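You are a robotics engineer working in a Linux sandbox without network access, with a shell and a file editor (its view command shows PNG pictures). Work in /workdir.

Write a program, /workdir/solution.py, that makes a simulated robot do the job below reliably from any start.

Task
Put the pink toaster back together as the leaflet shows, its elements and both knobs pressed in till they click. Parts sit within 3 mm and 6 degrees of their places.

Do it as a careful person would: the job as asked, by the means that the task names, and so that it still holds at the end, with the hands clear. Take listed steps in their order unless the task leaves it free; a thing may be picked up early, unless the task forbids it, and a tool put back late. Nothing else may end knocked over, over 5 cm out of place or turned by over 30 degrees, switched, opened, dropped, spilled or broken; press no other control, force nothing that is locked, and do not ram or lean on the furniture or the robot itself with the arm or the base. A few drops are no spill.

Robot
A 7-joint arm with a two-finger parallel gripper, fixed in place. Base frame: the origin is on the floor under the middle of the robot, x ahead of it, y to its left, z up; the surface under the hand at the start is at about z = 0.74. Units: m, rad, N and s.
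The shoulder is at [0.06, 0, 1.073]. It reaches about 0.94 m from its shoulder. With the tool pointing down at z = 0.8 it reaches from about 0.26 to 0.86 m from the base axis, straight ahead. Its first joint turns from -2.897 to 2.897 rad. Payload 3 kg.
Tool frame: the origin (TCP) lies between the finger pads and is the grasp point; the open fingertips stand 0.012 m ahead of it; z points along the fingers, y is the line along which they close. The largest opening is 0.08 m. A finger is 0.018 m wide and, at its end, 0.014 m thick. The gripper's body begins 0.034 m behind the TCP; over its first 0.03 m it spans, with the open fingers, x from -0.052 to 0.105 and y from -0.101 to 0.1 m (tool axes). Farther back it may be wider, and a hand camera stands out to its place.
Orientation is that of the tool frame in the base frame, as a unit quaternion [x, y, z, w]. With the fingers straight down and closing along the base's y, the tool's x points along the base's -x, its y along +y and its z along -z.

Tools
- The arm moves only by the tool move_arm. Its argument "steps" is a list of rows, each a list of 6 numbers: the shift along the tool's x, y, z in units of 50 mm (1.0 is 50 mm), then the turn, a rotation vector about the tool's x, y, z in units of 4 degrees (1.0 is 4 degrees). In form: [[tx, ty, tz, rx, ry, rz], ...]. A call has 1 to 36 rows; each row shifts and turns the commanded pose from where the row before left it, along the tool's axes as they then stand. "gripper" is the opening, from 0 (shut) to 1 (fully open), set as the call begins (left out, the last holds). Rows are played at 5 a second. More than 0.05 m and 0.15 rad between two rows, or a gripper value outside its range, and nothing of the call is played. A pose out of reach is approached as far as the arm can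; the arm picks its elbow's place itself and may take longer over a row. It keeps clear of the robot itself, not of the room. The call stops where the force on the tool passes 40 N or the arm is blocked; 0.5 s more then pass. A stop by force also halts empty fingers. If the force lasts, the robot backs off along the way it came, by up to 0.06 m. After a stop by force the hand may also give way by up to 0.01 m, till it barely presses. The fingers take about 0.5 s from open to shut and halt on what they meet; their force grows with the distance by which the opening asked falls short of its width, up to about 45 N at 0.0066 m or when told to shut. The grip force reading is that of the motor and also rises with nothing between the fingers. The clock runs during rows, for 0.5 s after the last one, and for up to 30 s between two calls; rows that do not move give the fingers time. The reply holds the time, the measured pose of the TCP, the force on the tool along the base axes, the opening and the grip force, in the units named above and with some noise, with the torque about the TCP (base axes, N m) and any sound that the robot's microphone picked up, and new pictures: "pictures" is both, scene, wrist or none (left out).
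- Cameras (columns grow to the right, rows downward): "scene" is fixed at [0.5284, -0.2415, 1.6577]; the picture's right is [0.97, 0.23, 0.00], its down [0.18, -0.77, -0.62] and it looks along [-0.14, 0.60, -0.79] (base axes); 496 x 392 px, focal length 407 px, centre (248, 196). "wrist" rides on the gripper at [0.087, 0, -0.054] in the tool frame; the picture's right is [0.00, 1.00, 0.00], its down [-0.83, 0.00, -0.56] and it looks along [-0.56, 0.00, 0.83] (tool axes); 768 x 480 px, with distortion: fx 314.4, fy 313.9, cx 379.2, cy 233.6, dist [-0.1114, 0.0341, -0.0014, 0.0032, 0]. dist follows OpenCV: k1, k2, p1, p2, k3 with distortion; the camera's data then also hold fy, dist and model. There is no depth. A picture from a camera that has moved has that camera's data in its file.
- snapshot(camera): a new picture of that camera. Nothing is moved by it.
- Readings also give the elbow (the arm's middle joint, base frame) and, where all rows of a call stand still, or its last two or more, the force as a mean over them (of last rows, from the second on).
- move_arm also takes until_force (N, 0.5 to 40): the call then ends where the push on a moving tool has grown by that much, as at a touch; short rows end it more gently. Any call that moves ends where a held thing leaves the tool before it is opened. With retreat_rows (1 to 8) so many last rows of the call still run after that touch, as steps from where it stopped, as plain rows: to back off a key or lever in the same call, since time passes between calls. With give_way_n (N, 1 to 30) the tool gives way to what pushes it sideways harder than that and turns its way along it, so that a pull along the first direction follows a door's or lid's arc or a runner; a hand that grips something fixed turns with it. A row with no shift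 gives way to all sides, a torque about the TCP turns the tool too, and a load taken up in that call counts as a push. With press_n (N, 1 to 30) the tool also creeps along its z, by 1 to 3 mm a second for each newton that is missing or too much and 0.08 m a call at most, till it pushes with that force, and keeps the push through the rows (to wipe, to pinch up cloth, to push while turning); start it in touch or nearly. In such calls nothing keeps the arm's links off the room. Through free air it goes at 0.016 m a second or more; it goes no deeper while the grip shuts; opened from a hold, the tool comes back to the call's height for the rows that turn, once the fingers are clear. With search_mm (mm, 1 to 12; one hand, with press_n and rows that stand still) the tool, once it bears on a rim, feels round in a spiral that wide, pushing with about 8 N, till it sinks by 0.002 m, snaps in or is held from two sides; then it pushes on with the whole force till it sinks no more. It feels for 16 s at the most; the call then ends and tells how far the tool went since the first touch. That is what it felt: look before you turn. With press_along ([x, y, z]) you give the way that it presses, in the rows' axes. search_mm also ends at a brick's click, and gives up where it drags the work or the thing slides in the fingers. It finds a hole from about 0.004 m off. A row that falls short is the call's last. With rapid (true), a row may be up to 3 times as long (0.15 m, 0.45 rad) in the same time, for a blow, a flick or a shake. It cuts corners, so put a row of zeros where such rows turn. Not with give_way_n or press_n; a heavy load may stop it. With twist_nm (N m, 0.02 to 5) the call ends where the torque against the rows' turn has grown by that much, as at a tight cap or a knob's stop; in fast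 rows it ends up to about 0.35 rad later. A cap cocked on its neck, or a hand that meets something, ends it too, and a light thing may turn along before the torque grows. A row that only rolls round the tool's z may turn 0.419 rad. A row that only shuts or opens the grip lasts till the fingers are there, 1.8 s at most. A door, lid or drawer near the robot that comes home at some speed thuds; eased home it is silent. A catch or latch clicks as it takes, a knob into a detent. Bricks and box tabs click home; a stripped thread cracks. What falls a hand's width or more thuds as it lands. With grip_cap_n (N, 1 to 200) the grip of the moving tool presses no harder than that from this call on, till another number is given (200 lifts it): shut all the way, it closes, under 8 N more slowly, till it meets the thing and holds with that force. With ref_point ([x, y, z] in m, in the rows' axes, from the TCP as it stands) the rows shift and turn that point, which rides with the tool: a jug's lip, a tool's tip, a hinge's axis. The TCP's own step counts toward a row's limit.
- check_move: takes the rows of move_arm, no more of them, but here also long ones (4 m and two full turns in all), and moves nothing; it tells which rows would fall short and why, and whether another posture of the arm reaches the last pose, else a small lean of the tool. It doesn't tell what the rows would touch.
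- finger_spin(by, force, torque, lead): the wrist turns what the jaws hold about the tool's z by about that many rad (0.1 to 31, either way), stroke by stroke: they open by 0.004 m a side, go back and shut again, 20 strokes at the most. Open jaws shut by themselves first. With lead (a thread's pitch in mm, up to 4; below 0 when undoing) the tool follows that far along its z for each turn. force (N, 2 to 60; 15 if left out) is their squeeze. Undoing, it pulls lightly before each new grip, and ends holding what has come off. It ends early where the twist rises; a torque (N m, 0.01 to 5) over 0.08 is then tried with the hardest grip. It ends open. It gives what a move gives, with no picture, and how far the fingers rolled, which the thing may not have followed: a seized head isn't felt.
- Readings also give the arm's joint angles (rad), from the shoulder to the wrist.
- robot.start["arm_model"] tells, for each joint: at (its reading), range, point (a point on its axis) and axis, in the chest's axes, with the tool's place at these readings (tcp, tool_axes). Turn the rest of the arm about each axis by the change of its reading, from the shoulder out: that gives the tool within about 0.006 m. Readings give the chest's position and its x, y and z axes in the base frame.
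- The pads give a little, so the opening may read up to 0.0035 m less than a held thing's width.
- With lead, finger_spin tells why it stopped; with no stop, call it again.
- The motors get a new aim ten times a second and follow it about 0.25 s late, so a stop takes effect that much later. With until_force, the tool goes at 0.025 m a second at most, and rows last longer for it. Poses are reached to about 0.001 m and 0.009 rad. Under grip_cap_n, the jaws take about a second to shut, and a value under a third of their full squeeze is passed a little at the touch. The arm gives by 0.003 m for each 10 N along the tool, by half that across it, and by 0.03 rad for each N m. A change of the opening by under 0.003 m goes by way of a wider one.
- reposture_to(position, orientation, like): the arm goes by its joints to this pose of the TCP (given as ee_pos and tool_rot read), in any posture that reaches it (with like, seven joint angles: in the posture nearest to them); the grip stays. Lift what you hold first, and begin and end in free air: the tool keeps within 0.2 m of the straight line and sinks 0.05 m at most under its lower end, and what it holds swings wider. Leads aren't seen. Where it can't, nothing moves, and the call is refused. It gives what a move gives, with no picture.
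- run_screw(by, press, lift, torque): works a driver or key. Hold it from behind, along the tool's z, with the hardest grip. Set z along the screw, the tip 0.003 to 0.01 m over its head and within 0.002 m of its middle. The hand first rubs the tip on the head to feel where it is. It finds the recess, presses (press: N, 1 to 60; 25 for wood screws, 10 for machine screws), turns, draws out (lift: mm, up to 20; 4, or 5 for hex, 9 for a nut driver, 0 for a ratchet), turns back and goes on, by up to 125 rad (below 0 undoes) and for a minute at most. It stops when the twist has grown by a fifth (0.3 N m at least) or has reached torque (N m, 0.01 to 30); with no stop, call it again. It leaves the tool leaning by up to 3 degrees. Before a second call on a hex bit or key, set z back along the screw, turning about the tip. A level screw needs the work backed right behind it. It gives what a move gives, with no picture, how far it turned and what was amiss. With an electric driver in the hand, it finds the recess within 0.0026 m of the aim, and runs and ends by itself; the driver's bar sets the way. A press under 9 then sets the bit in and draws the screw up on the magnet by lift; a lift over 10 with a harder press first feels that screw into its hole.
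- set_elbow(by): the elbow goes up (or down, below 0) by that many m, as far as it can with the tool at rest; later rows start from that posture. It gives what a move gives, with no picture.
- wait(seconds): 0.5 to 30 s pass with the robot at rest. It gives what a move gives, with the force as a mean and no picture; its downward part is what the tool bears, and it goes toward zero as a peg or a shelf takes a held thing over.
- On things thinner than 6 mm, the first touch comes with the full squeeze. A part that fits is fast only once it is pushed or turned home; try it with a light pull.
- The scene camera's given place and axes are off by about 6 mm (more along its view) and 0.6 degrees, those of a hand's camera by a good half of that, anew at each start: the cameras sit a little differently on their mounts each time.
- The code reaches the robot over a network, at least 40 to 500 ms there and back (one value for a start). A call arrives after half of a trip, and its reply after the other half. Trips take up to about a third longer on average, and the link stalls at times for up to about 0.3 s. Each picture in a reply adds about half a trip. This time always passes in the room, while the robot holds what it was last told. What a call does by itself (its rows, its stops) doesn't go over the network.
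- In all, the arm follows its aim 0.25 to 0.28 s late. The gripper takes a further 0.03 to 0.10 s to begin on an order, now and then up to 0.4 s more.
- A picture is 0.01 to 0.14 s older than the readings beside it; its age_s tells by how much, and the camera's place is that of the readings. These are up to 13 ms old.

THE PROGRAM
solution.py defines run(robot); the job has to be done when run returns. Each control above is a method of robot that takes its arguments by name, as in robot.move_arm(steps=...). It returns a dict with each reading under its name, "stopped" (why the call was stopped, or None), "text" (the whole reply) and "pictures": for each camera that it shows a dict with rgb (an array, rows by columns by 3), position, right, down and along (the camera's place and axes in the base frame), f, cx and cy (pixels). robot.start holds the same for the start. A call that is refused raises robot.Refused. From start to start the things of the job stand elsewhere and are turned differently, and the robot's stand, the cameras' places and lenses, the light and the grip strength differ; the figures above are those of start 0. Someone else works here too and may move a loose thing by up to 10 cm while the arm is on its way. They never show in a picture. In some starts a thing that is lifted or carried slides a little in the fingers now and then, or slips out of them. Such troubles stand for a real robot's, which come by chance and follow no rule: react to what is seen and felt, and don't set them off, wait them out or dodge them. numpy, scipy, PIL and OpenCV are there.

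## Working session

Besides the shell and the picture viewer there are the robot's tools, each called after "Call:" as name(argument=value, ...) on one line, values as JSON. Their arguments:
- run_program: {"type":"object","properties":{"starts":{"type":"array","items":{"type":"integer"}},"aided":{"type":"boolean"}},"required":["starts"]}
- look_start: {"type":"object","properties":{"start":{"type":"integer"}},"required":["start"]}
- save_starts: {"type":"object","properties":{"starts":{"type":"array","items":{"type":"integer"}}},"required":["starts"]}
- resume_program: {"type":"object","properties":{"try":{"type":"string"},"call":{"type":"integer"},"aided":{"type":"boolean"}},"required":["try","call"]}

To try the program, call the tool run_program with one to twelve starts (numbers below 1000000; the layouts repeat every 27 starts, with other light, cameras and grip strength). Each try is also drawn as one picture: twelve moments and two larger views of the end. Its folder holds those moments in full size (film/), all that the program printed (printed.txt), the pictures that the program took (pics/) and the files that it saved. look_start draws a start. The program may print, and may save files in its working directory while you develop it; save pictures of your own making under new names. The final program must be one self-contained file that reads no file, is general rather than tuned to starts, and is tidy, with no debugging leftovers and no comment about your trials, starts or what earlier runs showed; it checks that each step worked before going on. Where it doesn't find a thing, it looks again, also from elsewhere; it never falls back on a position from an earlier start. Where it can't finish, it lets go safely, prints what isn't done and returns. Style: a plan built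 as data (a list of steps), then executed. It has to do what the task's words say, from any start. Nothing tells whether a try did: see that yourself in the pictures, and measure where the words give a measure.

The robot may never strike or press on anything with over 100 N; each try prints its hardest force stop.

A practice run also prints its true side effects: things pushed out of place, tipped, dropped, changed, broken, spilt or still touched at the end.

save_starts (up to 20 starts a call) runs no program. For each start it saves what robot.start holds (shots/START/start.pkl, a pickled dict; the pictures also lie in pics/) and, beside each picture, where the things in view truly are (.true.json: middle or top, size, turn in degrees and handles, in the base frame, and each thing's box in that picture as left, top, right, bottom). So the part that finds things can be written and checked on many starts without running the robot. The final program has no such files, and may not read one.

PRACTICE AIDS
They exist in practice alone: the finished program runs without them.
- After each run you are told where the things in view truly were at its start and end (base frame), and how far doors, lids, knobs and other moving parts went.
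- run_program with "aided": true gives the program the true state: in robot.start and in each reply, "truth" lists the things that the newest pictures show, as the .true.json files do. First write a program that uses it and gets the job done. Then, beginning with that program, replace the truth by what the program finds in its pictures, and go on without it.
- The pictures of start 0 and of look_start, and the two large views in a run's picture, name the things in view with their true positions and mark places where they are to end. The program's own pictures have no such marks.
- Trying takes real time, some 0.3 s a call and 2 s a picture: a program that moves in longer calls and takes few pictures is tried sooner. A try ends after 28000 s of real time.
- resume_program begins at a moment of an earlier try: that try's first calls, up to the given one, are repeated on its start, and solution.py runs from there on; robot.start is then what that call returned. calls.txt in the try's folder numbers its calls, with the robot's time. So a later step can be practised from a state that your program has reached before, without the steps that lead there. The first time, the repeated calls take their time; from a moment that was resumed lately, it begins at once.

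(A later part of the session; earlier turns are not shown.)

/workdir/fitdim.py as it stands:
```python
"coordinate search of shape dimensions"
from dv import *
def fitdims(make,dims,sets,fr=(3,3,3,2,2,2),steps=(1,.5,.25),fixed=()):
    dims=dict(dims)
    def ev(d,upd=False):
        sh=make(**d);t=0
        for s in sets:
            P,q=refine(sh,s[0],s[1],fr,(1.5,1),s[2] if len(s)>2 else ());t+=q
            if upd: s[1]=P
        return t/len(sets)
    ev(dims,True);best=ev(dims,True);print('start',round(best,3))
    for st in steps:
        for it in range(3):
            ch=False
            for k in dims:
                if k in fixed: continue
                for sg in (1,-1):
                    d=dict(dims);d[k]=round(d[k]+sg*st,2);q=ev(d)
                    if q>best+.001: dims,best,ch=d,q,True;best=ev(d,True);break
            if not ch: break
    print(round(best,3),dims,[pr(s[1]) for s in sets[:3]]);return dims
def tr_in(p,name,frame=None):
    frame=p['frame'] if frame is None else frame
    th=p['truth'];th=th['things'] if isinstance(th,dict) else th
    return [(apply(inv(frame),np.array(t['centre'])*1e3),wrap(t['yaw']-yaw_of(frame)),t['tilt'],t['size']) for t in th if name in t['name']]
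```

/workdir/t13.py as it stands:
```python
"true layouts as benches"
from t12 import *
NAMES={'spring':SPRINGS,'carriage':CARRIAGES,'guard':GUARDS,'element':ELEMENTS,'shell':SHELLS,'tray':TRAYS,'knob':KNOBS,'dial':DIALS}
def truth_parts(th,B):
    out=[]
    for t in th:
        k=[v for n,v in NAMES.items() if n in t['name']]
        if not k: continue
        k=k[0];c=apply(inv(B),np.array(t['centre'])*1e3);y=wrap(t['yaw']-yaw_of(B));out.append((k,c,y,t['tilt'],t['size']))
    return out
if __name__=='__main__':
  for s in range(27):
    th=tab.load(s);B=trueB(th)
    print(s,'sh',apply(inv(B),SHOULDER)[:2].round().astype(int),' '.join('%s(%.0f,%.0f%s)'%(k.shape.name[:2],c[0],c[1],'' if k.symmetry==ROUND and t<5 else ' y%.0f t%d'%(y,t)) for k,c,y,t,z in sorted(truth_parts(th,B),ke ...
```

```bash
cd /workdir && cat p/i_planner.py p/f_bench.py p/k_run.py
```

```text
# ------------------------------------------------------- choosing the grasp

HOVER = 45
KEPT_CLEAR = [(LANE, UPRIGHT), (BEHIND, UPRIGHT)]


@dataclass(eq=False)
class Transfer:
    """How a part is held, the tool's pose for taking it and the part's pose at the end."""
    part: Part
    grasp: Grasp
    pick: np.ndarray
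    goal: np.ndarray


def workable(pose, kind):
    """Whether the fingers come from above and close about level; a round part always has a level way."""
    return abs(pose[2, 1]) < (.22 if kind.symmetry == ROUND else .5) and pose[2, 2] < -.45


@lru_cache(maxsize=None)
def onward_grasps(kind, level):
    """The grasps that bring a part from one of its rests nearer upright, or from upright to its seat."""
    def sets_down(grasp, rest):
        hand = rest @ grasp.pose
        return workable(hand, kind) and apply(hand, hand_skin(grasp.width + 9))[:, 2].min() > 1.5

    if level == 0:
        return [grasp for grasp in kind.grasps if grasp.seats]
    if kind.props:
        return [grasp for grasp in kind.grasps if grasp.flat and grasp.cost < 1]
    return [grasp for grasp in kind.grasps if any(sets_down(grasp, rest) for rest in kind.rests[:level])]


def pokes(shape, place, hand, opening):
    """Whether a thing that is thin enough to pass between the points of the hand's skin reaches into the hand."""
    body = [(PALM, hand), (fingers(round(opening)), hand)]
    return shape.size.max() < 300 and gaps(apply(place, shape.skin(4)), body, 2).min() < 1


def intruder(parts, room):
    """Which of the parts reaches deepest into the room."""
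    return min(parts, key=lambda part: gaps(apply(part.pose, part.kind.shape.skin(8)), room).min())


class Planner:
    """Chooses how to hold a part so that the hand has room where it takes it and where it leaves it."""

    def __init__(self, guide):
        self.guide, self.arm, self.bench = guide, guide.arm, guide.bench

    def cost(self, pose, opening, things, flat=False):
        """How awkward and how cramped a pose is for the hand; for a flat grasp the wrist may bend farther."""
        strain = self.arm.strain(pose, -33) if flat else self.arm.strain(pose)
        if strain == np.inf:
            return strain
        room = self.guide.room(pose, hand_skin(opening), things, 12)
        if room.min() < 1.5 or any(pokes(*thing, pose, opening) for thing, gap in zip(things, room) if gap < 7.5):
            return np.inf
        room = np.minimum(room, self.guide.room(shift(z=25) @ pose, hand_skin(opening), things, 12))
        return strain + ((12 - room) ** 2).sum() / 30 if room.min() > 1.5 else np.inf

    def options(self, kind, poses, grasp, opening, things):
        """The tool's poses for a grasp of the part at any of the poses, the best first."""
        hands = [(extra, pose @ alike @ grasp.pose) for alike in kind.likenesses() for pose, extra in poses]
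        rated = [(extra + self.cost(hand, opening, things, grasp.flat), hand)
                 for extra, hand in hands if workable(hand, kind)]
        return sorted((option for option in rated if option[0] < np.inf), key=lambda option: option[0])

    def picks(self, part, grasp, things):
        pose = part.straight if grasp.seats else part.pose
        options = self.options(part.kind, [(pose, grasp.cost)], grasp, grasp.opening, things)
        options = [(cost + self.arm.overturn(hand) / 10, hand) for cost, hand in options]
        return sorted(options, key=lambda option: option[0])

    def in_reach(self, options):
        return next((option for option in options[:8] if self.guide.reaches(shift(z=-6) @ option[1])), (np.inf, None))

    def transfer(self, part, goals, seating, ignore=()):
        """The best way to bring a part to one of the goals, each of which comes with a cost."""
        kind, things, found, lowest = part.kind, self.guide.obstacles(part, *ignore), None, np.inf
        choices = [(grasp, self.picks(part, grasp, things)) for grasp in kind.grasps if grasp.seats or not seating]
        for grasp, picks in sorted((choice for choice in choices if choice[1]), key=lambda choice: choice[1][0][0]):
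            if picks[0][0] + min(extra for _, extra in goals) + 1 < lowest:
                places = self.options(kind, goals, grasp, min(grasp.opening, grasp.width + 9), things)
                if places and picks[0][0] + places[0][0] < lowest:
                    (first, pick), (second, place) = self.in_reach(picks), self.in_reach(places)
                    if first + second < lowest:
                        found, lowest = Transfer(part, grasp, pick, place @ inv(grasp.pose)), first + second
        return found

    def onward_cost(self, part, pose, level, ignore):
        """How hard it would be to take the part on from a parking place."""
        kind, things = part.kind, self.guide.obstacles(part, *ignore)
        hands = [(pose @ spin @ grasp.pose, grasp)
                 for spin in spins(min(kind.symmetry, 12)) for grasp in onward_grasps(kind, level)]
        hands = [(grasp.cost + self.arm.strain(hand), hand, grasp) for hand, grasp in hands if workable(hand, kind)]
        return min((grasp.cost + self.cost(hand, grasp.opening, things)
                    for _, hand, grasp in sorted(hands, key=lambda option: option[0])[:3]), default=np.inf)

    def free_poses(self, part, level, avoid, ignore):
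        """Roomy places on the board for a part in one of its rests, from which it can be taken on."""
        kind, rest = part.kind, part.kind.rests[level]
        if kind.props and level == 0:
            props = [Part(kind, pose) for pose in kind.props if not self.bench.crowds(kind, pose, part, *ignore)]
            return [(prop.pose, self.onward_cost(part, prop.straight, 0, ignore) / 4)
                    for prop in props if norm(prop.middle - part.middle) > 25]
        turns = spins(1 if kind.symmetry == ROUND and level == 0 else 12)
        centred = shift(*-apply(rest, kind.shape.middle)[:2]) @ rest
        things = [*FIXTURES, *self.bench.things(part, *ignore), *avoid, *KEPT_CLEAR * (kind in (KNOBS, DIALS))]
        body, free = apply(centred, kind.shape.hull().skin(8)), []
        relief, footprint = Relief(things, body[:, 2].max() + 3), np.unique(body.round() * (1, 1, 0), axis=0)
        for x, y, spin in itertools.product(range(-400, 421, 20), range(-175, 61, 10), turns):
            points, pose = apply(shift(x, y) @ spin, footprint), shift(x, y) @ spin @ centred
            room = min(70, relief.room[relief.at(points)].min())
            way = norm(apply(pose, kind.shape.middle) - part.middle)
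            if room > 10 and way > 25:
                overhang = max(0, (np.abs(points - BOARD.middle) - BOARD.size / 2)[:, :2].max())
                free.append((pose, (70 - room) / 8 + way / 150 + overhang / 8))
        free.sort(key=lambda goal: goal[1])
        goals = ((pose, cost + self.onward_cost(part, pose, level, ignore)) for pose, cost in free[:250])
        return list(itertools.islice((goal for goal in goals if goal[1] < np.inf), 5 * len(turns)))

    def parking(self, part, avoid=(), ignore=()):
        """The way to put a part on a free place, as near upright as one grasp can bring it."""
        for level in range(len(part.kind.rests)):
            goals = self.free_poses(part, level, avoid, ignore)
            if goals and (transfer := self.transfer(part, goals, False, ignore)):
                return transfer
            if part.kind.props and self.onward_cost(part, part.pose, 1, ignore) < np.inf:
                break
        return None

    def blocker(self, part, goals):
        """A loose neighbour that keeps the hand from the part, with the room that the arm needs there."""
        neighbours = [other for other in self.bench.loose() if other is not part and other.kind is not ELEMENTS]
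        neighbours.sort(key=lambda other: (other.kind is SHELLS, norm(other.middle - part.middle)))
        places = [part.middle, *(prop[:3, 3] for prop in part.kind.props)]
        neighbours = [other for other in neighbours if norm(other.middle - places, axis=1).min() < 300]
        for ignore in [*([other] for other in neighbours), neighbours]:
            if transfer := self.transfer(part, goals, True, ignore) or self.parking(part, ignore=ignore):
                hands = [transfer.pick, transfer.goal @ transfer.grasp.pose][:1 + transfer.grasp.flat]
                room = [(shape, hand) for hand in hands for shape in (PALM, fingers(round(transfer.grasp.opening)))]
                room += [(FOREARM, shift(*point)) for hand in hands for point in self.arm.forearm(hand)]
                return intruder(ignore, room), room
        raise Setback(f'there is no way to take the {part.kind.shape.name}')


# --------------------------------------------------------------- the bench

GROUND = [(TABLE, UPRIGHT), (BOARD, UPRIGHT)]
FIXTURES = [(HOLDERS, UPRIGHT), (PEGS, UPRIGHT), (ROOM, UPRIGHT)]
WHOLE_TABLE = (-520, 600, -215, 240)
RACK_SLOTS = [shift(x, -12.4) @ turn('z', 90) for x in (193.5, 236.5, 279.5)]


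def is_astray(kind, pose):
    """Whether a part is an element that does not stand in its rack."""
    return kind is ELEMENTS and all(norm((pose - slot)[:3, 3]) > 6 or abs(pose[2, 0]) > .06 for slot in RACK_SLOTS)


def nearest(views, shape, pose):
    """The few nearest views that have a good part of a shape in them."""
    views = [view for view in views if view.sees(apply(pose, shape.skin(30))).mean() > .4]
    return sorted(views, key=lambda view: norm(view.pose[:3, 3] - apply(pose, shape.middle)))[:4]


class Bench:
    """What is known to stand where, and what pictures show of it. At a mirage the fingers found nothing."""

    def __init__(self):
        self.parts, self.mirages = [], []

    def things(self, *but):
        return [(BASE, UPRIGHT), *((part.kind.shape, part.pose) for part in self.parts if part not in but)]

    def loose(self, kind=None):
        return [part for part in self.parts if not part.fitted and kind in (None, part.kind)]

    def small(self):
        return [part for part in self.loose() if part.kind.finish]

    def missing(self, kind):
        return kind.count - sum(part.kind is kind for part in self.parts)

    def note_miss(self, part):
        part.misses += 1
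        if part.misses > 2:
            self.parts.remove(part)
            self.mirages.append(part)

    def fit(self, kind, views, guess):
        """The pose and score of a part near the guess, in the nearest views that have it."""
        middle = apply(guess, kind.shape.middle)
        others = [(shape, pose) for shape, pose in self.things() if norm(apply(pose, shape.middle) - middle) < 260]
        others += [(HOLDERS, UPRIGHT)] * (kind is ELEMENTS)
        views = nearest(views, kind.shape, guess)
        freedom, starts = (5, 5, kind.lift, kind.tilt, kind.tilt, 4), [guess]
        if kind.tilt > 4:
            for height, lean in itertools.product((0, kind.shape.high[2]), (-7.5, -4, 4, 7.5)):
                starts.append(guess @ shift(z=height) @ turn('x', lean) @ shift(z=-height))
        pose, _ = best(refine(kind.shape, views, start, freedom, (4, 3, 2)) for start in starts)

        def rated(start, *windows):
            found, edges = refine(kind.shape, views, start, freedom, windows, others)
            return found, edges * kind.resemblance(views, found, others)

        pose, score = rated(pose, 2, 1.5, 1, 1)
        for _ in range(3 if not kind.finish and score > .6 * kind.least else 0):
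            other, _ = best(rated(pose @ mixup, 2) for mixup in kind.mixups())
            other, merit = rated(other, 2, 1.5, 1, 1)
            if merit < score + .005:
                break
            pose, score = other, merit
        return pose, score

    def shows(self, part, views):
        """Whether the views show the part where it is thought to be."""
        kind, others = part.kind, self.things(part)
        pose, score = refine(kind.shape, views, part.pose, (2, 2, 1, 1, 1, 1.5), (3, 2, 1.5, 1), others)
        near = norm(apply(pose, kind.shape.middle) - part.middle) < 3.5
        return near and score * (kind.resemblance(views, pose, others) if kind.finish else 1) > .7 * kind.least

    def has_twin(self, kind, pose):
        return any(norm(part.middle - apply(pose, kind.shape.middle)) < 14 for part in self.parts + self.mirages)

    def crowds(self, kind, pose, *but):
        """Whether a part that stood there would reach into another."""
        return gaps(apply(pose, kind.shape.skin(4)), self.things(*but)).min() < -.5

    def has_room(self, kind, pose):
        """Whether a part could be there: on the ground, and inside no other."""
        points = apply(pose, kind.shape.skin(8))
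        solid = [(shape if shape is BASE else shape.hull(), place) for shape, place in self.things()]
        free = gaps(points, solid).min() > -1 and not self.has_twin(kind, pose)
        return free and -6 < gaps(points, GROUND).min() < 10.5

    def sightings(self, kind, views, area, keep):
        """Where the views may show a part of the kind: a list of poses and scores for each way it can rest."""
        bare = [view.without(self.things(), 1) for view in views]
        for guesses in [RACK_SLOTS] if kind is ELEMENTS else kind.guesses(bare, area, (0, TABLE_Z), keep):
            fits = [self.fit(kind, views, guess) for guess in guesses if self.has_room(kind, guess)]
            yield [(pose, score) for pose, score in fits if self.has_room(kind, pose)]

    def bears(self, kind, pose):
        """Whether a part could have come to rest there, on the ground or on other things."""
        gap = gaps(apply(pose, kind.shape.skin(4)), GROUND + FIXTURES + self.things()).min()
        return -6 < gap < 6 and not self.has_twin(kind, pose)

    def lean(self, kind, views, guess, tilts):
        """The pose and score of a part that may be tilted against the guess, either way by about one of the tilts."""
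        about, views = shift(*apply(guess, kind.shape.middle)), nearest(views, kind.shape, guess)
        starts = [about @ twist(np.radians((0, 0, 0, *tilt, 0))) @ inv(about) @ guess
                  for tilt in itertools.product(tilts, repeat=2)]
        return best(refine(kind.shape, views, start, (8, 8, 10, 8, 8, 5), (4, 3)) for start in starts)

    def speckle(self, view, busy):
        """A map that is high where the view is as grainy as an element and low where it is not, off the busy kinds."""
        known = [(ROOM, UPRIGHT), *((part.kind.shape, part.pose) for part in self.parts if part.kind in busy)]
        likeness = (cv2.erode(view.grain, np.ones((5, 5))) / MICA.grain).clip(0, 1) ** 2
        return (2 * likeness - 1) * view.without(known, 3).usable

    def fallen(self, kind, views, area):
        """Where the views may show a part that has dropped, perhaps onto other things or against them."""
        if kind is ELEMENTS:
            fits = []
            for busy in ((ELEMENTS, GUARDS), (ELEMENTS,)):
                guesses = outlines(ELEMENT, views, [self.speckle(view, busy) for view in views], area)
                rough = sorted((self.lean(kind, views, guess, (0,)) for guess in guesses), key=lambda fit: -fit[1])
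                fits += [self.fit(kind, views, guess) for guess in [*guesses[:2], *(pose for pose, _ in rough[:3])]]
            return [(pose, score) for pose, score in fits if self.bears(kind, pose)]
        guesses = []
        for floor in Relief(GROUND + FIXTURES + self.things()).levels(area) if kind.finish else (-6, 10, 25, 40):
            bare = [view.without(self.things(), 1, floor + 8) for view in views]
            guesses += sum(kind.guesses(bare, area, [floor], 3), [])
        if not kind.finish:
            guesses.sort(key=lambda guess: -self.lean(kind, views, guess, (0,))[1])
            guesses = [self.lean(kind, views, guess, range(-24, 25, 8))[0] for guess in guesses[:8]]
        fits = [self.fit(kind, views, guess) for guess in guesses if self.bears(kind, guess)]
        return [(pose, score) for pose, score in fits if self.bears(kind, pose)]

    def measure(self, part, views):
        """The pose and score of a part that the views show about where it is thought to be."""
        kind, area, rest = part.kind, around(part.middle, 35), copy.copy(self)
        rest.parts = [other for other in self.parts if other is not part]
        fits = [rest.fit(kind, views, part.pose)]
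        if fits[0][1] < kind.least + .12 or kind is ELEMENTS:
            fits += sum(rest.sightings(kind, views, area, 1), [])
        if is_astray(kind, best(fits)[0]):
            fits += rest.fallen(kind, views, area)
        sunk = [gaps(apply(pose, kind.shape.skin(4)), GROUND).min() < -5 for pose, _ in fits]
        pose, score = best((pose, score / (1 + under)) for (pose, score), under in zip(fits, sunk))
        return pose, 0 if rest.has_twin(kind, pose) else score


# ---------------------------------------------------------------- the plan

PLAN = [
    Step('back spring', SPRINGS, shift(ROD_X, ROD_Y, PLATE_Z), slow=95, entry=78, release=26),
    Step('front spring', SPRINGS, shift(ROD_X, -ROD_Y, PLATE_Z), slow=95, entry=78, release=26),
    Step('carriage', CARRIAGES, shift(ROD_X, 0, 67), slow=66, entry=49, release=4),
    Step('back guard', GUARDS, shift(15.6, 21, BASE_Z), slow=65, entry=8, clear=BEHIND),
    Step('front guard', GUARDS, shift(15.6, -21, BASE_Z), slow=65, entry=8),
    Step('middle element', ELEMENTS, shift(11.7, 0, BASE_Z), slow=92, entry=8, clicks=True),
    Step('back element', ELEMENTS, shift(11.7, 42, BASE_Z), slow=92, entry=8, clicks=True),
    Step('front element', ELEMENTS, shift(11.7, -42, BASE_Z), slow=92, entry=8, clicks=True),
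    Step('shell', SHELLS, shift(23.5, 0, BASE_Z), slow=115, entry=8),
    Step('crumb tray', TRAYS, shift(23.4, -67.5, 9), slow=120, entry=110, release=36, way=(0, 1, 0), clear=LANE),
    Step('lever knob', KNOBS, shift(156, 0, 85), slow=80, entry=10, clicks=True),
    Step('dial', DIALS, shift(*SHAFT, BASE_Z), slow=130, entry=11, clicks=True),
]


def run(robot):
    """Carries out the plan. Whatever ends it, the hand lets go and withdraws."""
    fitter, to_do = Fitter(robot), list(PLAN)
    try:
        fitter.scout.survey(views=fitter.scout.find_base())
        while to_do and fitter.complete(to_do[0]):
            to_do.pop(0)
        to_do = to_do or fitter.review(PLAN)
    except Exception as trouble:
        print(f'Stopped: {trouble}')
    fitter.withdraw()
    print('Not done: ' + ', '.join(step.label for step in to_do) if to_do else 'The toaster is together.')
```

```bash
cd /workdir && cat p/e_parts.py p/g_guide.py; ls runs/029_start552 | head -30; sed -n 1,30p runs/029_start552/log.txt | cut -c1-200
```

```text
# ------------------------------------------------------------------- parts

@dataclass(eq=False)
class Grasp:
    """The tool's pose in the part's frame, the width held and the opening on the way in.

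    Some grasps only serve to shift or turn a part, not to seat it. For a flat one, the fingertips feel for the ground.
    """
    pose: np.ndarray
    width: float
    opening: float
    cost: float = 0.0
    seats: bool = True
    flat: bool = False


@dataclass(eq=False)
class Kind:
    """A kind of part. Its rests are the ways it can stand or lie, each nearer upright than the next.

    One that cannot stand by itself has props, which are poses in which it leans on the toaster.
    It is searched for on a grid of the given cell; a fit may stray from a rest by about the lift
    and the tilt, and counts from the least score on. The squeeze caps the grip, in N.
    """
    shape: Shape
    count: int
    rests: list
    symmetry: int
    grasps: list
    cell: float
    lift: float
    tilt: float
    least: float
    squeeze: float = 200
    reversible: bool = False
    finish: Finish = None
    shows_held: bool = False
    props: tuple = ()

    def likenesses(self):
        """The turns that leave a part of this kind looking the same."""
        over = shift(*self.shape.middle) @ turn('x', 180) @ shift(*-self.shape.middle)
        return [flip @ spin for flip in [np.eye(4), over][:1 + self.reversible] for spin in spins(self.symmetry)]

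    def mixups(self):
        """Shifts and turns of a long part under which many of its edges fall on one another."""
        along, middle = np.eye(3)[np.argmax(self.shape.size)], self.shape.middle
        about, over = (shift(*middle) @ turn(axis, 180) @ shift(*-middle) for axis in 'zy')
        if self.shape is ELEMENT:
            return [flip @ shift(x, 0, z) for flip in (np.eye(4), over @ shift(z=-2.6))
                    for x, z in itertools.product((-12, -6, 0, 6, 12), (-14, -7, 0, 7, 14))]
        return [*(shift(*along * way) for way in range(-40, 41, 4) if way), shift(y=-24), shift(y=24),
                *(about @ shift(*along * way) for way in range(-20, 21, 4) if self.symmetry == 1)]

    def guesses(self, views, area, floors, keep):
        """Rough poses of such a part on any of the floors: a list for each way it can rest."""
        spots = self.finish.spots(views, area, max(floors) + 5, self.shape.size[0], keep) if self.finish else []
        for rest in self.rests[:1] + self.rests[:0:-1]:
            period = 360 if rest[2, 2] < .9 else 1 if self.symmetry == ROUND else 360 / self.symmetry
            places = [(around(spot, 15), 1) for spot in spots]
            if rest is UPRIGHT or not spots:
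                places.append((area, self.count if spots else keep))
            yield [guess for (place, count), floor in itertools.product(places, floors)
                   for guess in search(self.shape, views, shift(z=floor) @ rest, place, period, self.cell, count)]

    def resemblance(self, views, pose, others):
        """How far the views show the kind's finish inside its outline, from 0 to about 1."""
        if self.shape is ELEMENT:
            return MICA.share(views, apply(pose, ELEMENT_RIM), others) / .9
        if not self.finish:
            return 1
        inside = apply(pose, self.shape.middle + .75 * (self.shape.skin(4) - self.shape.middle))
        return min(1, self.finish.share(views, inside, others) / .8)


@dataclass(eq=False)
class Part:
    """One part on the bench, and how often the fingers have closed on nothing where it seems to be."""
    kind: Kind
    pose: np.ndarray
    fitted: bool = False
    misses: int = 0

    @property
    def middle(self):
        return apply(self.pose, self.kind.shape.middle)

    @property
    def straight(self):
        """The pose that the fingers go by: they come straight down over the top of an element that leans."""
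        lean = np.degrees(np.arctan2(self.pose[2, 1], self.pose[2, 2]))
        if self.kind is not ELEMENTS or abs(lean) > 33:
            return self.pose
        return self.pose @ shift(z=90) @ turn('x', -lean) @ shift(z=-90)


def tipped(shape, axis, degrees=90):
    """The pose of a shape turned over and put back on the ground."""
    pose = turn(axis, degrees) @ shift(*-shape.middle)
    return shift(z=-apply(pose, shape.skin(2))[:, 2].min()) @ pose


def lying_grasps(shape, above):
    """Grasps that shift a round part while it lies, across it or from end to end, so far above its axis.

    The dearer ones are for tight places: off the middle, askew and with little room to spare.
    """
    width, _, length = shape.size
    lengthwise = shift(*shape.middle) @ turn('x', 90)
    grasps = [Grasp(hand_at((-above, 0, length / 2), 0, lean), width, width + 14, 1) for lean in (90, 66, 56, 120, 135)]
    for heading, lean in itertools.product((0, 180), (0, 25, -25)):
        grasps += [Grasp(lengthwise @ hand_at((aside, 0, above + extra), heading, lean), length, length + spare,
                         3 + extra + abs(aside) / 2 + abs(lean) / 10 + (14 - spare) / 2)
                   for aside, extra, spare in ((0, 0, 14), (0, 2, 7), (-6, 3, 7), (6, 3, 7))]
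    for aside, skew, lean in itertools.product((-.45 * length, 0, .45 * length), (0, -18, 18), (90, 66, 114)):
        grasps.append(Grasp(shift(z=length / 2 + aside) @ turn('x', skew) @ hand_at((-above, 0, 0), 0, lean),
                            width, width + 7 + abs(skew) / 2, 6 + abs(aside) / 5 + abs(skew) / 6))
    return [replace(grasp, seats=False) for grasp in grasps]


def tab_grasp(heading, slope):
    """A pinch across the tab of an element that lies flat, with the fingers sloping toward the tab's end."""
    tip = apply(turn('x', slope), (0, -9, -12.4))
    corner = np.array((0, 37 + 3.5 * np.tan(np.radians(slope)), 3.5))
    return Grasp(inv(ELEMENT_FLAT) @ hand_at(corner - tip, heading, slope if heading == 90 else -slope),
                 48, 60, (45 - slope) / 20, seats=False, flat=True)


UPRIGHT, ROUND = np.eye(4), 24
GUARD_FLAT, ELEMENT_FLAT = tipped(GUARD, 'x'), tipped(ELEMENT, 'x')
MICA, ELEMENT_RIM = Finish(.2, .3, .06), np.array([(x, 0, z) for x, z, *_ in loop(-68, 68, 17, 97, 0)])

SPRINGS = Kind(
    SPRING, 2, [UPRIGHT, tipped(SPRING, 'y')], ROUND,
    [*(Grasp(hand_at((-lean / 10, 0, 28), 0, lean), 15, 32, abs(lean) / 20) for lean in (0, 15, 25, 33, -30, -45)),
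     Grasp(hand_at((-10.5, 0, 20), 0, 45), 15, 32, 4), Grasp(hand_at((-10.5, 0, 23), 0, 37), 15, 32, 4),
     *lying_grasps(SPRING, 10)],
    cell=1.25, lift=.5, tilt=.5, least=.24, squeeze=20, reversible=True, finish=Finish(.68, .6, .06))

CARRIAGES = Kind(
    CARRIAGE, 1, [shift(z=5)], 1,
    [Grasp(hand_at((0, y, 20.5), heading), 20, 36, y > 0) for y in (-17.5, 17.5) for heading in (90, 270)],
    cell=2.5, lift=4, tilt=3, least=.42, shows_held=True)

GUARDS = Kind(
    GUARD, 2, [UPRIGHT, tipped(GUARD, 'y'), GUARD_FLAT], 2,
    [*(Grasp(hand_at((0, 12, z), heading), 2.5, 11, z - 73) for heading in (0, 180) for z in (73, 76)),
     *(Grasp(hand_at((-20, 0, 74), heading, lean), 26.5, 44, seats=False) for heading, lean in ((0, 45), (180, -45))),
     *(Grasp(inv(GUARD_FLAT) @ turn('z', heading) @ hand_at((x + aside, 0, z), 0, lean), 76, 80,
             cost + abs(aside) / 20 + z / 30, seats=False)
       for x, lean, cost in ((20, -45, 0), (20, -36, 2), (-20, 34, 2), (0, 0, 0), (0, 20, 1), (0, -20, 1))
       for heading, aside, z in itertools.product((0, 180), (-25, 0, 25), (23, 29)))],
    cell=1.5, lift=3, tilt=5, least=.4, shows_held=True)

ELEMENTS = Kind(
    ELEMENT, 3, [UPRIGHT, ELEMENT_FLAT], 2,
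    [*(Grasp(hand_at((x, 0, z), 0), 3, 16, abs(x) / 15 + z - 93) for x in (0, -14, 14) for z in (93, 98)),
     *(tab_grasp(*way) for way in ((270, 45), (270, 25), (270, 0), (90, 0), (90, 25)))],
    cell=1.5, lift=1.5, tilt=6, least=.2,
    props=(shift(11.7, -61, BASE_Z) @ turn('x', -17), shift(-5, 61, BASE_Z) @ turn('x', 17)))

SHELLS = Kind(
    SHELL, 1, [UPRIGHT], 1,
    [Grasp(turn('z', heading) @ hand_at((-x, 0, 127), 0, lean), 16, 26, cost)
     for heading in (0, 180) for x, lean, cost in ((0, 0, 0), (10, 20, 1), (30, 20, 2), (35, 27, 3), (32, 34, 3))],
    cell=2.5, lift=4, tilt=5, least=.4, shows_held=True)

TRAYS = Kind(
    TRAY, 1, [UPRIGHT], 1,
    [Grasp(hand_at((0, -14.5, 17), 90), 36, 50), Grasp(hand_at((0, -18.5, 19), 90, 28), 36, 50, 3),
     Grasp(hand_at((0, -14.5, 17), 270), 36, 50, 3, seats=False)],
    cell=2, lift=.5, tilt=1.5, least=.42)


def button_kind(shape, least, finish):
    """The kind of the knob or of the dial."""
    width = shape.size[0]
    return Kind(
        shape, 1, [UPRIGHT, tipped(shape, 'y')], ROUND,
        [Grasp(hand_at((-5, 0, 18), 0, 27), width, width + 16),
         Grasp(hand_at((-6, 0, 20), 0, 36), width, width + 16, 3),
         *(Grasp(hand_at((0, 0, z), 0, lean), width, width + 16, abs(lean) / 20, False)
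           for z, lean in ((16, 0), (19, -25), (19, -45))), *lying_grasps(shape, 5)],
        cell=1.5, lift=.5, tilt=.5, least=least, finish=finish)


KNOBS, DIALS = button_kind(KNOB, .3, Finish(1.15, .17)), button_kind(DIAL, .27, Finish(.03, .13))
KINDS = [SHELLS, ELEMENTS, GUARDS, CARRIAGES, TRAYS, KNOBS, DIALS, SPRINGS]


# ------------------------------------------------------ finding a safe way

TRAVEL_HEIGHT, CARRY_HEIGHT = 140, 45
EDGE_ZONE = -130  # in front of this, what drops may go over the table's edge


def higher(*poses):
    return max(poses, key=lambda pose: pose[2, 3])


class Guide:
    """Leads the hand, and the part that it holds, clear of everything on the bench."""

    def __init__(self, arm, bench):
        self.arm, self.bench = arm, bench
        self.held, self.hold, self.barred = None, None, []

    def obstacles(self, *but):
        return GROUND + FIXTURES + self.barred + self.bench.things(self.held, *but)

    def room(self, pose, body, things, most):
        """How near each thing comes to the body, which rides with the tool, or to the forearm."""
        forearm = gaps(self.arm.forearm(pose), things, most + FOREARM_RADIUS).min(1) - FOREARM_RADIUS
        return np.minimum(gaps(apply(pose, body), things, most).min(1), forearm)

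    def body(self):
        """Points on the hand and on what it holds."""
        if not self.held:
            return hand_skin(80, 10)
        return np.vstack([hand_skin(self.arm.opening, 10), apply(self.hold, self.held.kind.shape.skin(15))])

    def is_clear(self, poses, margin):
        body, things = self.body(), self.obstacles()
        return all(self.room(pose, body, things, margin + 1).min() > margin for pose in poses_between(poses, 30, 15))

    def path(self, goal):
        """Up, across and down to the goal."""
        start, body = self.arm.aim, self.body()
        for floor in range(0 if norm((goal - start)[:2, 3]) < 50 else TRAVEL_HEIGHT, 360, 20):
            first, last = (shift(z=max(0, floor - apply(pose, body)[:, 2].min())) @ pose for pose in (start, goal))
            across = [self.arm.drawn_in(pose) for pose in (first, *self.arm.sweep(first, last))]
            if self.is_clear(across, 15):
                break
        return [*across, goal]

    def skim(self, corners, relief):
        """A way along the corners that keeps the held part low, and how risky it is should the part fall."""
        poses = [pose for start, end in pairs(corners) for pose in self.arm.sweep(start, end)]
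        poses, body = poses_between([corners[0], *poses], 35, 7.5), self.body()
        load, levels = apply(self.hold, self.held.kind.shape.skin(15)), []
        for pose in poses:
            points = apply(pose, body)
            floors = np.maximum(relief.close_by[relief.at(points)] + 16, CARRY_HEIGHT)
            levels.append(pose[2, 3] + (floors - points[:, 2]).max())
        levels = [max(levels[max(0, i - 1):i + 2]) for i in range(len(levels))]
        way = [self.arm.drawn_in(shift(z=level - pose[2, 3]) @ pose) for level, pose in zip(levels, poses)]
        loads = [apply(pose, load) for pose in way]
        landings = [np.percentile(relief.heights[relief.at(points)], 25) for points in loads]
        rolls = self.held.kind.symmetry == ROUND
        falls = [points[:, 2].min() - (0 if rolls else landing) for points, landing in zip(loads, landings)]
        near_edge = sum(max(0, EDGE_ZONE - points[:, 1].mean()) for points in loads)
        return way, (np.clip(falls, 60, 200) - 52).sum() + near_edge

    def low_path(self, goal):
        """A way to carry the held part low, straight or along the front of the board, if one is known to be free."""
        if any(self.bench.missing(kind) for kind in KINDS if not kind.finish):
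            return None
        start, relief = self.arm.aim, Relief(self.obstacles())
        routes = [[start, goal]]
        for y, turned in itertools.product({-125, -150, -178, min(-150, goal[1, 3])}, range(4)):
            poses = [start] * (3 - turned) + [goal] * turned
            bends = [shift(x - pose[0, 3], y - pose[1, 3]) @ pose
                     for x, pose in zip((start[0, 3], start[0, 3], goal[0, 3]), poses)]
            routes.append([start, *bends, goal])
        for way, _ in sorted((self.skim(route, relief) for route in routes), key=lambda option: option[1]):
            way = [higher(way[0], start), *way[1:-1], higher(way[-1], goal)]
            if max(map(self.arm.strain, way)) < np.inf and self.is_clear(way[1:-1] or way, 10):
                return [*way, goal]
        return None

    def reaches(self, goal):
        return self.arm.reaches(*self.path(goal))

    def go(self, *poses, **options):
        """Moves, and tells whether a touch that was asked for ended the move."""
        stopped = self.arm.move(*poses, **options)
        if self.held:
            self.held.pose = self.arm.pose @ self.hold
            if self.arm.opening < 1 or 'left the tool' in (stopped or ''):
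                raise Setback(f'the {self.held.kind.shape.name} slipped out of the fingers')
        if stopped is FELL_SHORT:
            raise OutOfReach(f'the arm stopped: {stopped}')
        if stopped and not {'until_force', 'press_n'} & set(options):
            raise Setback(f'the arm stopped: {stopped}')
        return bool(stopped)

    def ease(self):
        """Frees a cornered arm, if it can: the hand rises, points down and turns away from the wrist's stops."""
        start, swing = self.arm.aim, self.arm.swing(self.arm.aim)
        for most, rise in itertools.product((45, 20), (30, 70, 120)):
            goal = hand_at(start[:3, 3] + (0, 0, rise), self.arm.heading(start) - np.clip(swing, -most, most))
            if self.is_clear([start, goal], 2) and self.arm.reaches(goal):
                self.go(goal, step=15, rest=1)
                return True
        return False

    def travel(self, goal, **options):
        """Goes to the goal by a clear way; where the arm falls short, once more by the high one."""
        try:
            self.go(*(self.held and self.low_path(goal) or self.path(goal)), rest=2, **options)
        except OutOfReach:
            self.ease()
            self.arm.lift_elbow()
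            self.go(*self.path(goal), rest=2, **options)
        self.arm.lift_elbow()

    def unwind(self):
        """Takes the empty hand up to free air and gives the arm its plain posture again, if it has lost it."""
        if self.arm.is_wound():
            bearing = self.arm.bearing(UPRIGHT)
            self.travel(hand_at((*(self.arm.shoulder[:2] - 450 * unit(self.arm.shoulder[:2])), 300), bearing))
            self.arm.unwind()

    def settle(self, goal, point=(0, 0, 0)):
        """Brings a point of the tool as exactly over its goal as the arm can."""
        self.go(goal, step=10, rest=1)
        for _ in range(4):
            error = (apply(goal, point) - apply(self.arm.pose, point))[:2]
            if norm(error) < .6:
                break
            self.go(shift(*.7 * error) @ self.arm.aim, rest=1)

    def creep(self, way, step=4, force=7):
        """Shifts the hand till it is there or touches something, and tells how far it fell short."""
        goal, left, heard = shift(*way) @ self.arm.aim, np.inf, self.arm.heard
        for _ in range(4):
            touched = self.go(goal, step=step, until_force=force)
            before, left = left, (goal - self.arm.pose)[:3, 3] @ unit(np.array(way, float))
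            pushing = -self.arm.force @ unit(np.array(way, float)) > force
            if not touched or pushing or before - left < 1.5 or self.arm.heard != heard:
                break
        return left

    def view(self, points, distance, earlier=(), but=(), floor=0, face=(0, 0, 0)):
        """A picture of the points from a side that is free and unlike those of the earlier views, if there is one.

        A face, given by its normal, is not to be seen edge-on.
        """
        self.unwind()
        target, heading, options = points.mean(0), self.arm.heading(self.arm.aim), []
        for side, elevation, far in itertools.product(range(0, 360, 30), (105, 80, 65, 50, 35), (1, 1.35, 1.8)):
            pose = self.arm.facing(target, min(far * distance, 400), side, elevation)
            cost = self.arm.strain(pose) + abs(wrap(side - heading)) / 120 + abs(75 - elevation) / 20 + 4 * (far - 1)
            if cost < np.inf and pose[2, 3] > floor:
                eye = (pose @ self.arm.lens)[:3, 3]
                alike = sum(max(0, 1 - angle(eye - target, view.pose[:3, 3] - target) / 35) for view in earlier)
                unseen = hidden(points, eye, self.bench.things(*but)).mean() - min(.5, abs(unit(eye - target) @ face))
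                options.append((cost + 10 * unseen + 6 * alike, pose))
        for _ in range(2):
            clear = (pose for _, pose in sorted(options, key=lambda option: option[0])
                     if self.room(pose, hand_skin(80, 10), self.obstacles(), 21).min() > 20)
            for pose in itertools.islice(clear, 8):
                if self.reaches(pose):
                    self.travel(pose, opening=80)
                    return [self.arm.look()]
            if not options or not self.ease():
                break
        return []
calls.txt
film
film.png
log.txt
pics
printed.txt
prof.txt
solution.py
v001.pkl
v002.pkl
v003.pkl
v004.pkl
v005.pkl
v006.pkl
v007.pkl
v008.pkl
v009.pkl
v010.pkl
v011.pkl
v012.pkl
v013.pkl
v014.pkl
v015.pkl
v016.pkl
v017.pkl
v018.pkl
v019.pkl
v020.pkl
v021.pkl
v022.pkl
2 t6 travel<find_base [14.8 27.2 198.2] h90 l-29 e[-0.2 -0.5 0.1] F[1 0 0] w80.0 q[1.2 0.5 -0.2 1.6 0.2 1.5 0.1] b86
3 PIC 1 find_base
5 t11 travel<find_base [-143.7 8.6 175.5] h90 l-9 e[-0.8 0. 0.2] F[-1 0 0] w80.0 q[1.4 0.4 -0.1 1.8 0.2 1. 0.4] b59
6 PIC 2 find_base
8 t17 travel<find_base [147.8 10.2 175.6] h90 l-9 e[0.1 -0.6 0.3] F[1 0 0] w80.0 q[1.1 0.2 -0.3 2.1 0.1 0.9 -0. ] b53
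9 PIC 3 find_base
11 t22 travel<find_base [-85. -64.9 166.8] h40 l21 e[-0.8 -0.1 -1. ] F[-1 0 0] w80.0 q[1.6 0.2 -0.3 2.3 -0.5 0.7 1.8] b35
12 PIC 4 find_base
14 t30 travel<find_base [-9.5 -82.7 175.7] h180 l-16 e[0.7 0.1 -0.7] F[0 0 0] w80.0 q[1.3 0.1 -0.1 2.4 -0.3 0.8 -0.9] b47
15 PIC 5 find_base
17 t35 travel<find_base [32. 72.6 166.9] h195 l4 e[0.9 0.1 -0.8] F[0 1 0] w80.0 q[1.1 0.4 -0.1 2. 0.2 0.8 -1.7] b46
18 PIC 6 find_base
BASE [312.9 502.6 751.6][-44.9 0. 0. ] mount [1.3 -1. -3.3][0.3 0.3 -0.4] 6
20 t41 travel<view [421.7 10.8 194.5] h180 l-24 e[0.5 0.8 0.6] F[0 0 0] w80.0 q[1. 0.3 -0.6 2.1 -0.4 0.6 -1.6] b35
21 PIC 7 cover
23 t44 travel<view [497.8 -135.8 192.7] h150 l-24 e[0.4 -0.3 -1.2] F[0 0 0] w80.0 q[0.9 0.1 -0.7 2.3 -0.5 0.8 -1.2] b39
24 PIC 8 cover
26 t48 travel<view [272.5 -174.9 194. ] h150 l-24 e[0.1 -0.2 0.1] F[0 0 0] w80.0 q[1.2 -0.3 -0.5 2.7 -0.6 1. -0.7] b50
27 PIC 9 cover
29 t53 travel<view [-309.9 -159.1 190.6] h150 l-9 e[0.1 1.1 0.8] F[-1 0 0] w80.0 q[1.7 0.4 0. 1.8 -0. 1.1 -0.1] b62
30 PIC 10 cover
32 t57 travel<view [-447. -200.2 191.4] h90 l-9 e[-0.5 -0.1 1.6] F[0 0 0] w80.0 q[1.9 0.7 -0.1 1.4 0.2 1.1 1. ] b65
33 PIC 11 cover
35 t62 travel<view [-144.9 146. 172.4] h150 l6 e[0.8 1. -0.6] F[0 0 0] w80.0 q[1.2 0.7 -0. 1.4 0.1 1. -0.7] b55
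36 PIC 12 cover
38 t64 travel<view [-271.9 91.6 173.6] h120 l6 e[-0.4 0.5 0.6] F[0 0 0] w80.0 q[1.5 0.8 -0.1 1.3 0.1 1. 0. ] b55
39 PIC 13 cover
41 t68 travel<view [-410.5 -89.2 199.8] h90 l21 e[-2.1 0.1 -0.5] F[0 0 0] w80.0 q[2.1 0.6 -0.4 1.6 -0.1 0.8 1.1] b43
42 PIC 14 cover
44 t70 travel<view [-390.7 -66.8 199.6] h90 l21 e[-0.8 0.3 -0.7] F[0 0 0] w80.0 q[2. 0.6 -0.4 1.6 -0.1 0.7 1. ] b41
```

```bash
cd /workdir && cat t12.py t17.py | head -120; grep -nE "^(BENCH|PARTS|SURVEY|FOUND)" runs/029_start552/log.txt | head -20 | cut -c1-200; sed -n 30,70p runs/029_start552/log.txt | grep -v "travel<\|PIC" | cut -c1-200
```

```text
from fitdim import *
import types
def fake(p):
    arm=Arm.__new__(Arm);arm.frame=p['frame'];arm.shoulder=apply(inv(arm.frame),SHOULDER);arm.aim=inv(arm.frame)@p['hand'];arm.reaches=lambda *a:True
    arm.lens=inv(p['hand'])@camera_pose(p)
    b=Bench();K={k.shape.name:k for k in KINDS};b.parts=[Part(K[n],P,f) for n,P,f in p['parts']];g=Guide(arm,b);return arm,b,g,Planner(g)
if __name__=='__main__':
  for s in (29,47):
    P=[p for p in pics(s) if p['step']=='middle element'];arm,b,g,pl=fake(P[0])
    print([pr(e.pose) for e in b.loose(ELEMENTS)])
    V=[view(p) for p in P[:2]];e=min(b.loose(ELEMENTS),key=lambda p:norm(p.middle));t=time.time();Q,q=b.fit(ELEMENTS,V,e.pose,e);print(pr(Q),q,time.time()-t,[pr(v.pose) for v in V]);e.pose=Q
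    th=g.obstacles(e)
    for H in (Q@ELEMENTS.grasps[0].pose,PLAN[5].seat@turn('z',180)@ELEMENTS.grasps[0].pose):
        print([(t[0].name,round(r,1)) for t,r in zip(th,g.room(H,hand_skin(20),th,12)) if r<12],arm.strain(H))
"offline planning test on the true layouts: t17.py [layouts]"
from t13 import *
from scipy.optimize import least_squares
M=pickle.load(open('shots/0/start.pkl','rb'))['arm_model'];Q0=np.array(M['at']);RG=np.array(M['range']);PT=np.array(M['point'])*1e3;AX=np.array(M['axis'])
T0=shift(*np.array(M['tcp'])*1e3);T0[:3,:3]=np.array(M['tool_axes']).T
def fk(q):
    T=shift(z=1073)
    for a,p,d in zip(AX,PT,q-Q0): T=T@shift(*p)@twist(np.r_[0,0,0,unit(a)*d])@shift(*-p)
    return T@T0
def ik(T):
    q=Q0.copy();q[0]=np.arctan2(T[1,3],T[0,3]-60);q[1]=.7;q[3]=1.4;q[5]=.9
    q[6]=np.clip(np.radians(wrap(np.degrees(q[0]-np.arctan2(-T[0,1],T[1,1]))+45)-45),-3.6,2.0)
    for it in range(60):
        F=shift(z=1073);J=[]
        for a,p,d in zip(AX,PT,q-Q0):
            J.append((F[:3,:3]@a,apply(F,p)));R=cv2.Rodrigues(a*d)[0];F=F@np.r_[np.c_[R,p-R@p],[[0,0,0,1]]]
        F=F@T0;e=np.r_[T[:3,3]-F[:3,3],200*cv2.Rodrigues(T[:3,:3]@F[:3,:3].T)[0].ravel()]
        if norm(e)<1: return True,q
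        A=np.array([j[0] for j in J]);J=np.c_[np.cross(A,F[:3,3]-np.array([j[1] for j in J])),200*A].T
        for _ in range(2):
            dq=J.T@np.linalg.solve(J@J.T+100*np.eye(6),e);J=J*~(((q+dq>RG[:,1])&(q>=RG[:,1]))|((q+dq<RG[:,0])&(q<=RG[:,0])))
        q=(q+dq*min(1,.4/abs(dq).max())).clip(*RG.T)
    return False,q
EXTRA={1:[(SPRINGS,(-279,107))],6:[(SPRINGS,(-320,100))],14:[(SPRINGS,(-284,88))],19:[(SPRINGS,(-160,-20)),(KNOBS,(-293,99))]}
Y1=-2.
def pose_of(k,c,y,t,z):
    if k is CARRIAGES: return shift(*c[:2],8)@turn('z',y)@shift(38)
    if k is TRAYS: return shift(*c[:2],0)@turn('z',y)@shift(0,-45.25)
    if t>60: return shift(*c[:2],0 if BOARD.distance(c[None]*(1,1,0))[0]<1 else -12)@turn('z',y)@k.rests[-1]
    return shift(*c)@turn('z',y)@shift(*-k.shape.middle)
def hl(a,P): return '%s h%.0f l%.0f'%(P[:3,3].round().astype(int),a.heading(P),np.degrees(np.arctan2(-P[2,0],-P[2,2])))
def sim(s,verbose=False,edit=None):
    th=tab.load(s);B=trueB(th);st=pickle.load(open(f'shots/{s}/start.pkl','rb'))
    f=Fitter(types.SimpleNamespace(start=st,Refused=KeyError));a=f.arm;a.work_in(B);a.aim=hand_at((0,0,250),90)
    a.reaches=lambda *P:ik(B@P[-1])[0];f.guide.reaches=lambda P:a.reaches(P)
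    f.bench.parts=[Part(p[0],pose_of(*p)) for p in truth_parts(th,B)]
    for k,c in EXTRA.get(s,[]):
        if f.bench.missing(k): f.bench.parts.append(Part(k,shift(*c,-12*(c[1]>80))@(turn('z',Y1)@k.rests[1] if s==1 else np.eye(4))))
    for k,P in ((SHELLS,shift(-312,6)),(TRAYS,shift(-288,-132)@turn('z',90))):
        if f.bench.missing(k): f.bench.parts.append(Part(k,P))
    if edit: edit(f)
    out=[];f.scout.locate=lambda p:p;f.scout.seek=lambda *a:None;f.recover=lambda:1/0
    def take(t): f.t=t
    def route(t,H):
        g=f.guide;a.aim=shift(z=20)@t.pick;g.held,g.hold=t.part,inv(t.grasp.pose);a.reply=dict(a.reply,gripper_width=t.grasp.width/1e3);t0=time.time();w=g.low_path(H)
        if 'R' in os.environ: print('  ',t.part.kind.shape.name,'%.1fs'%(time.time()-t0),w and len(rows_between([a.aim,*w],40,7.5)),w and ' '.join('%.0f,%.0f,%.0f'%(*P[:2,3],apply(P@g.hold,t.part.kind.shape.skin(15))[:,2].min()) for P in w[::max(1,len(w)//9)]))
        if not w: out.append('HIGH '+t.part.kind.shape.name)
        g.held=None
    def down(P): t=f.t;out.append('PARK %s %s>%s'%(t.part.kind.shape.name,hl(a,t.pick),hl(a,t.goal@t.grasp.pose)));route(t,shift(z=25)@t.goal@t.grasp.pose);t.part.pose=P;return 0
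    def ins(step,t):
        H=t.goal@t.grasp.pose;c=f.planner.cost(t.pick,t.grasp.opening,f.guide.obstacles(t.part)),f.planner.cost(H,t.grasp.width+8,f.guide.obstacles(t.part))
        if verbose or max(c)>9: out.append('%s %s>%s c%.0f,%.0f'%(step.label,hl(a,t.pick),hl(a,H),*c))
        route(t,step.back(step.slow-step.release)@H);t.part.pose=step.back(-step.release)@t.goal
    f.take,f.lower,f.insert,f.is_seated=take,down,ins,lambda *a:True;f.let_go=lambda *a:None;f.bench.shows=lambda *a:True;a.look=lambda:None
    t0=time.time()
    for step in PLAN:
        try:
            for i in range(6):
                if f.work_toward(step): break
            else: out.append('LOOP '+step.label);break
        except Setback as e: out.append('FAIL %s: %s'%(step.label,e));break
    print(s,'%.0fs'%(time.time()-t0),' | '.join(out),flush=True)
if __name__=='__main__':
    for s in sys.argv[1:]: sim(int(s),'V' in os.environ)
42:SURVEY shell [-311 6 66] | element [191 -12 50] | element [277 -12 50] | element [234 -12 49] | guard [343 -12 38] | guard [500 -128 2] | carriage [316 -152 21] | tray [-334 -131 9] | knob [-34 -17
132:SURVEY shell [-311 6 66] | element [191 -12 50] | element [277 -12 50] | element [234 -12 49] | guard [343 -12 38] | guard [500 -128 2] | carriage [316 -152 21] | tray [-334 -131 9] | knob [-34 -1
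SURVEY shell [-311 6 66] | element [191 -12 50] | element [277 -12 50] | element [234 -12 49] | guard [343 -12 38] | guard [500 -128 2] | carriage [316 -152 21] | tray [-334 -131 9] | knob [-34 -172 1
== STEP back spring cpu 83 wall 344
PLAN spring seat 1 None
PLAN spring seat 1 None
FIT measure 0.47 spring [-158 -15 15] y0 t0 true+[-0.1 0.3 0.5] y-26 t0 d [0.3 -0.4 -0.2]
INSPECT True spring [-158 -15 15] y0 t0 true+[-0.1 0.3 0.5] y-26 t0
PLAN spring seat 1 None
PLAN spring park 5 None
PLAN spring park 4 None
PLAN spring seat 1 ['spring'] g1 [-156 -15 28] h180 l15 -> [103 22 92] h210 l15
FIT measure 0.55 spring [-170 -48 15] y0 t0 true+[0.5 0.1 0.4] y-168 t0 d [-0.5 0.1 -0.1]
INSPECT True spring [-170 -48 15] y0 t0 true+[0.5 0.1 0.4] y-168 t0
PLAN spring park 5 None
PLAN spring park 4 None
PLAN spring park 5 ['knob', 'dial', 'spring'] g1 [-168 -49 28] h165 l15 -> [-139 -144 28] h225 l15
FIT measure 0.45 dial [-142 -173 10] y0 t0 true+[0.4 0.6 -0.1] y-91 t0 d [0. 0.3 0. ]
INSPECT True dial [-142 -173 10] y0 t0 true+[0.4 0.6 -0.1] y-91 t0
```

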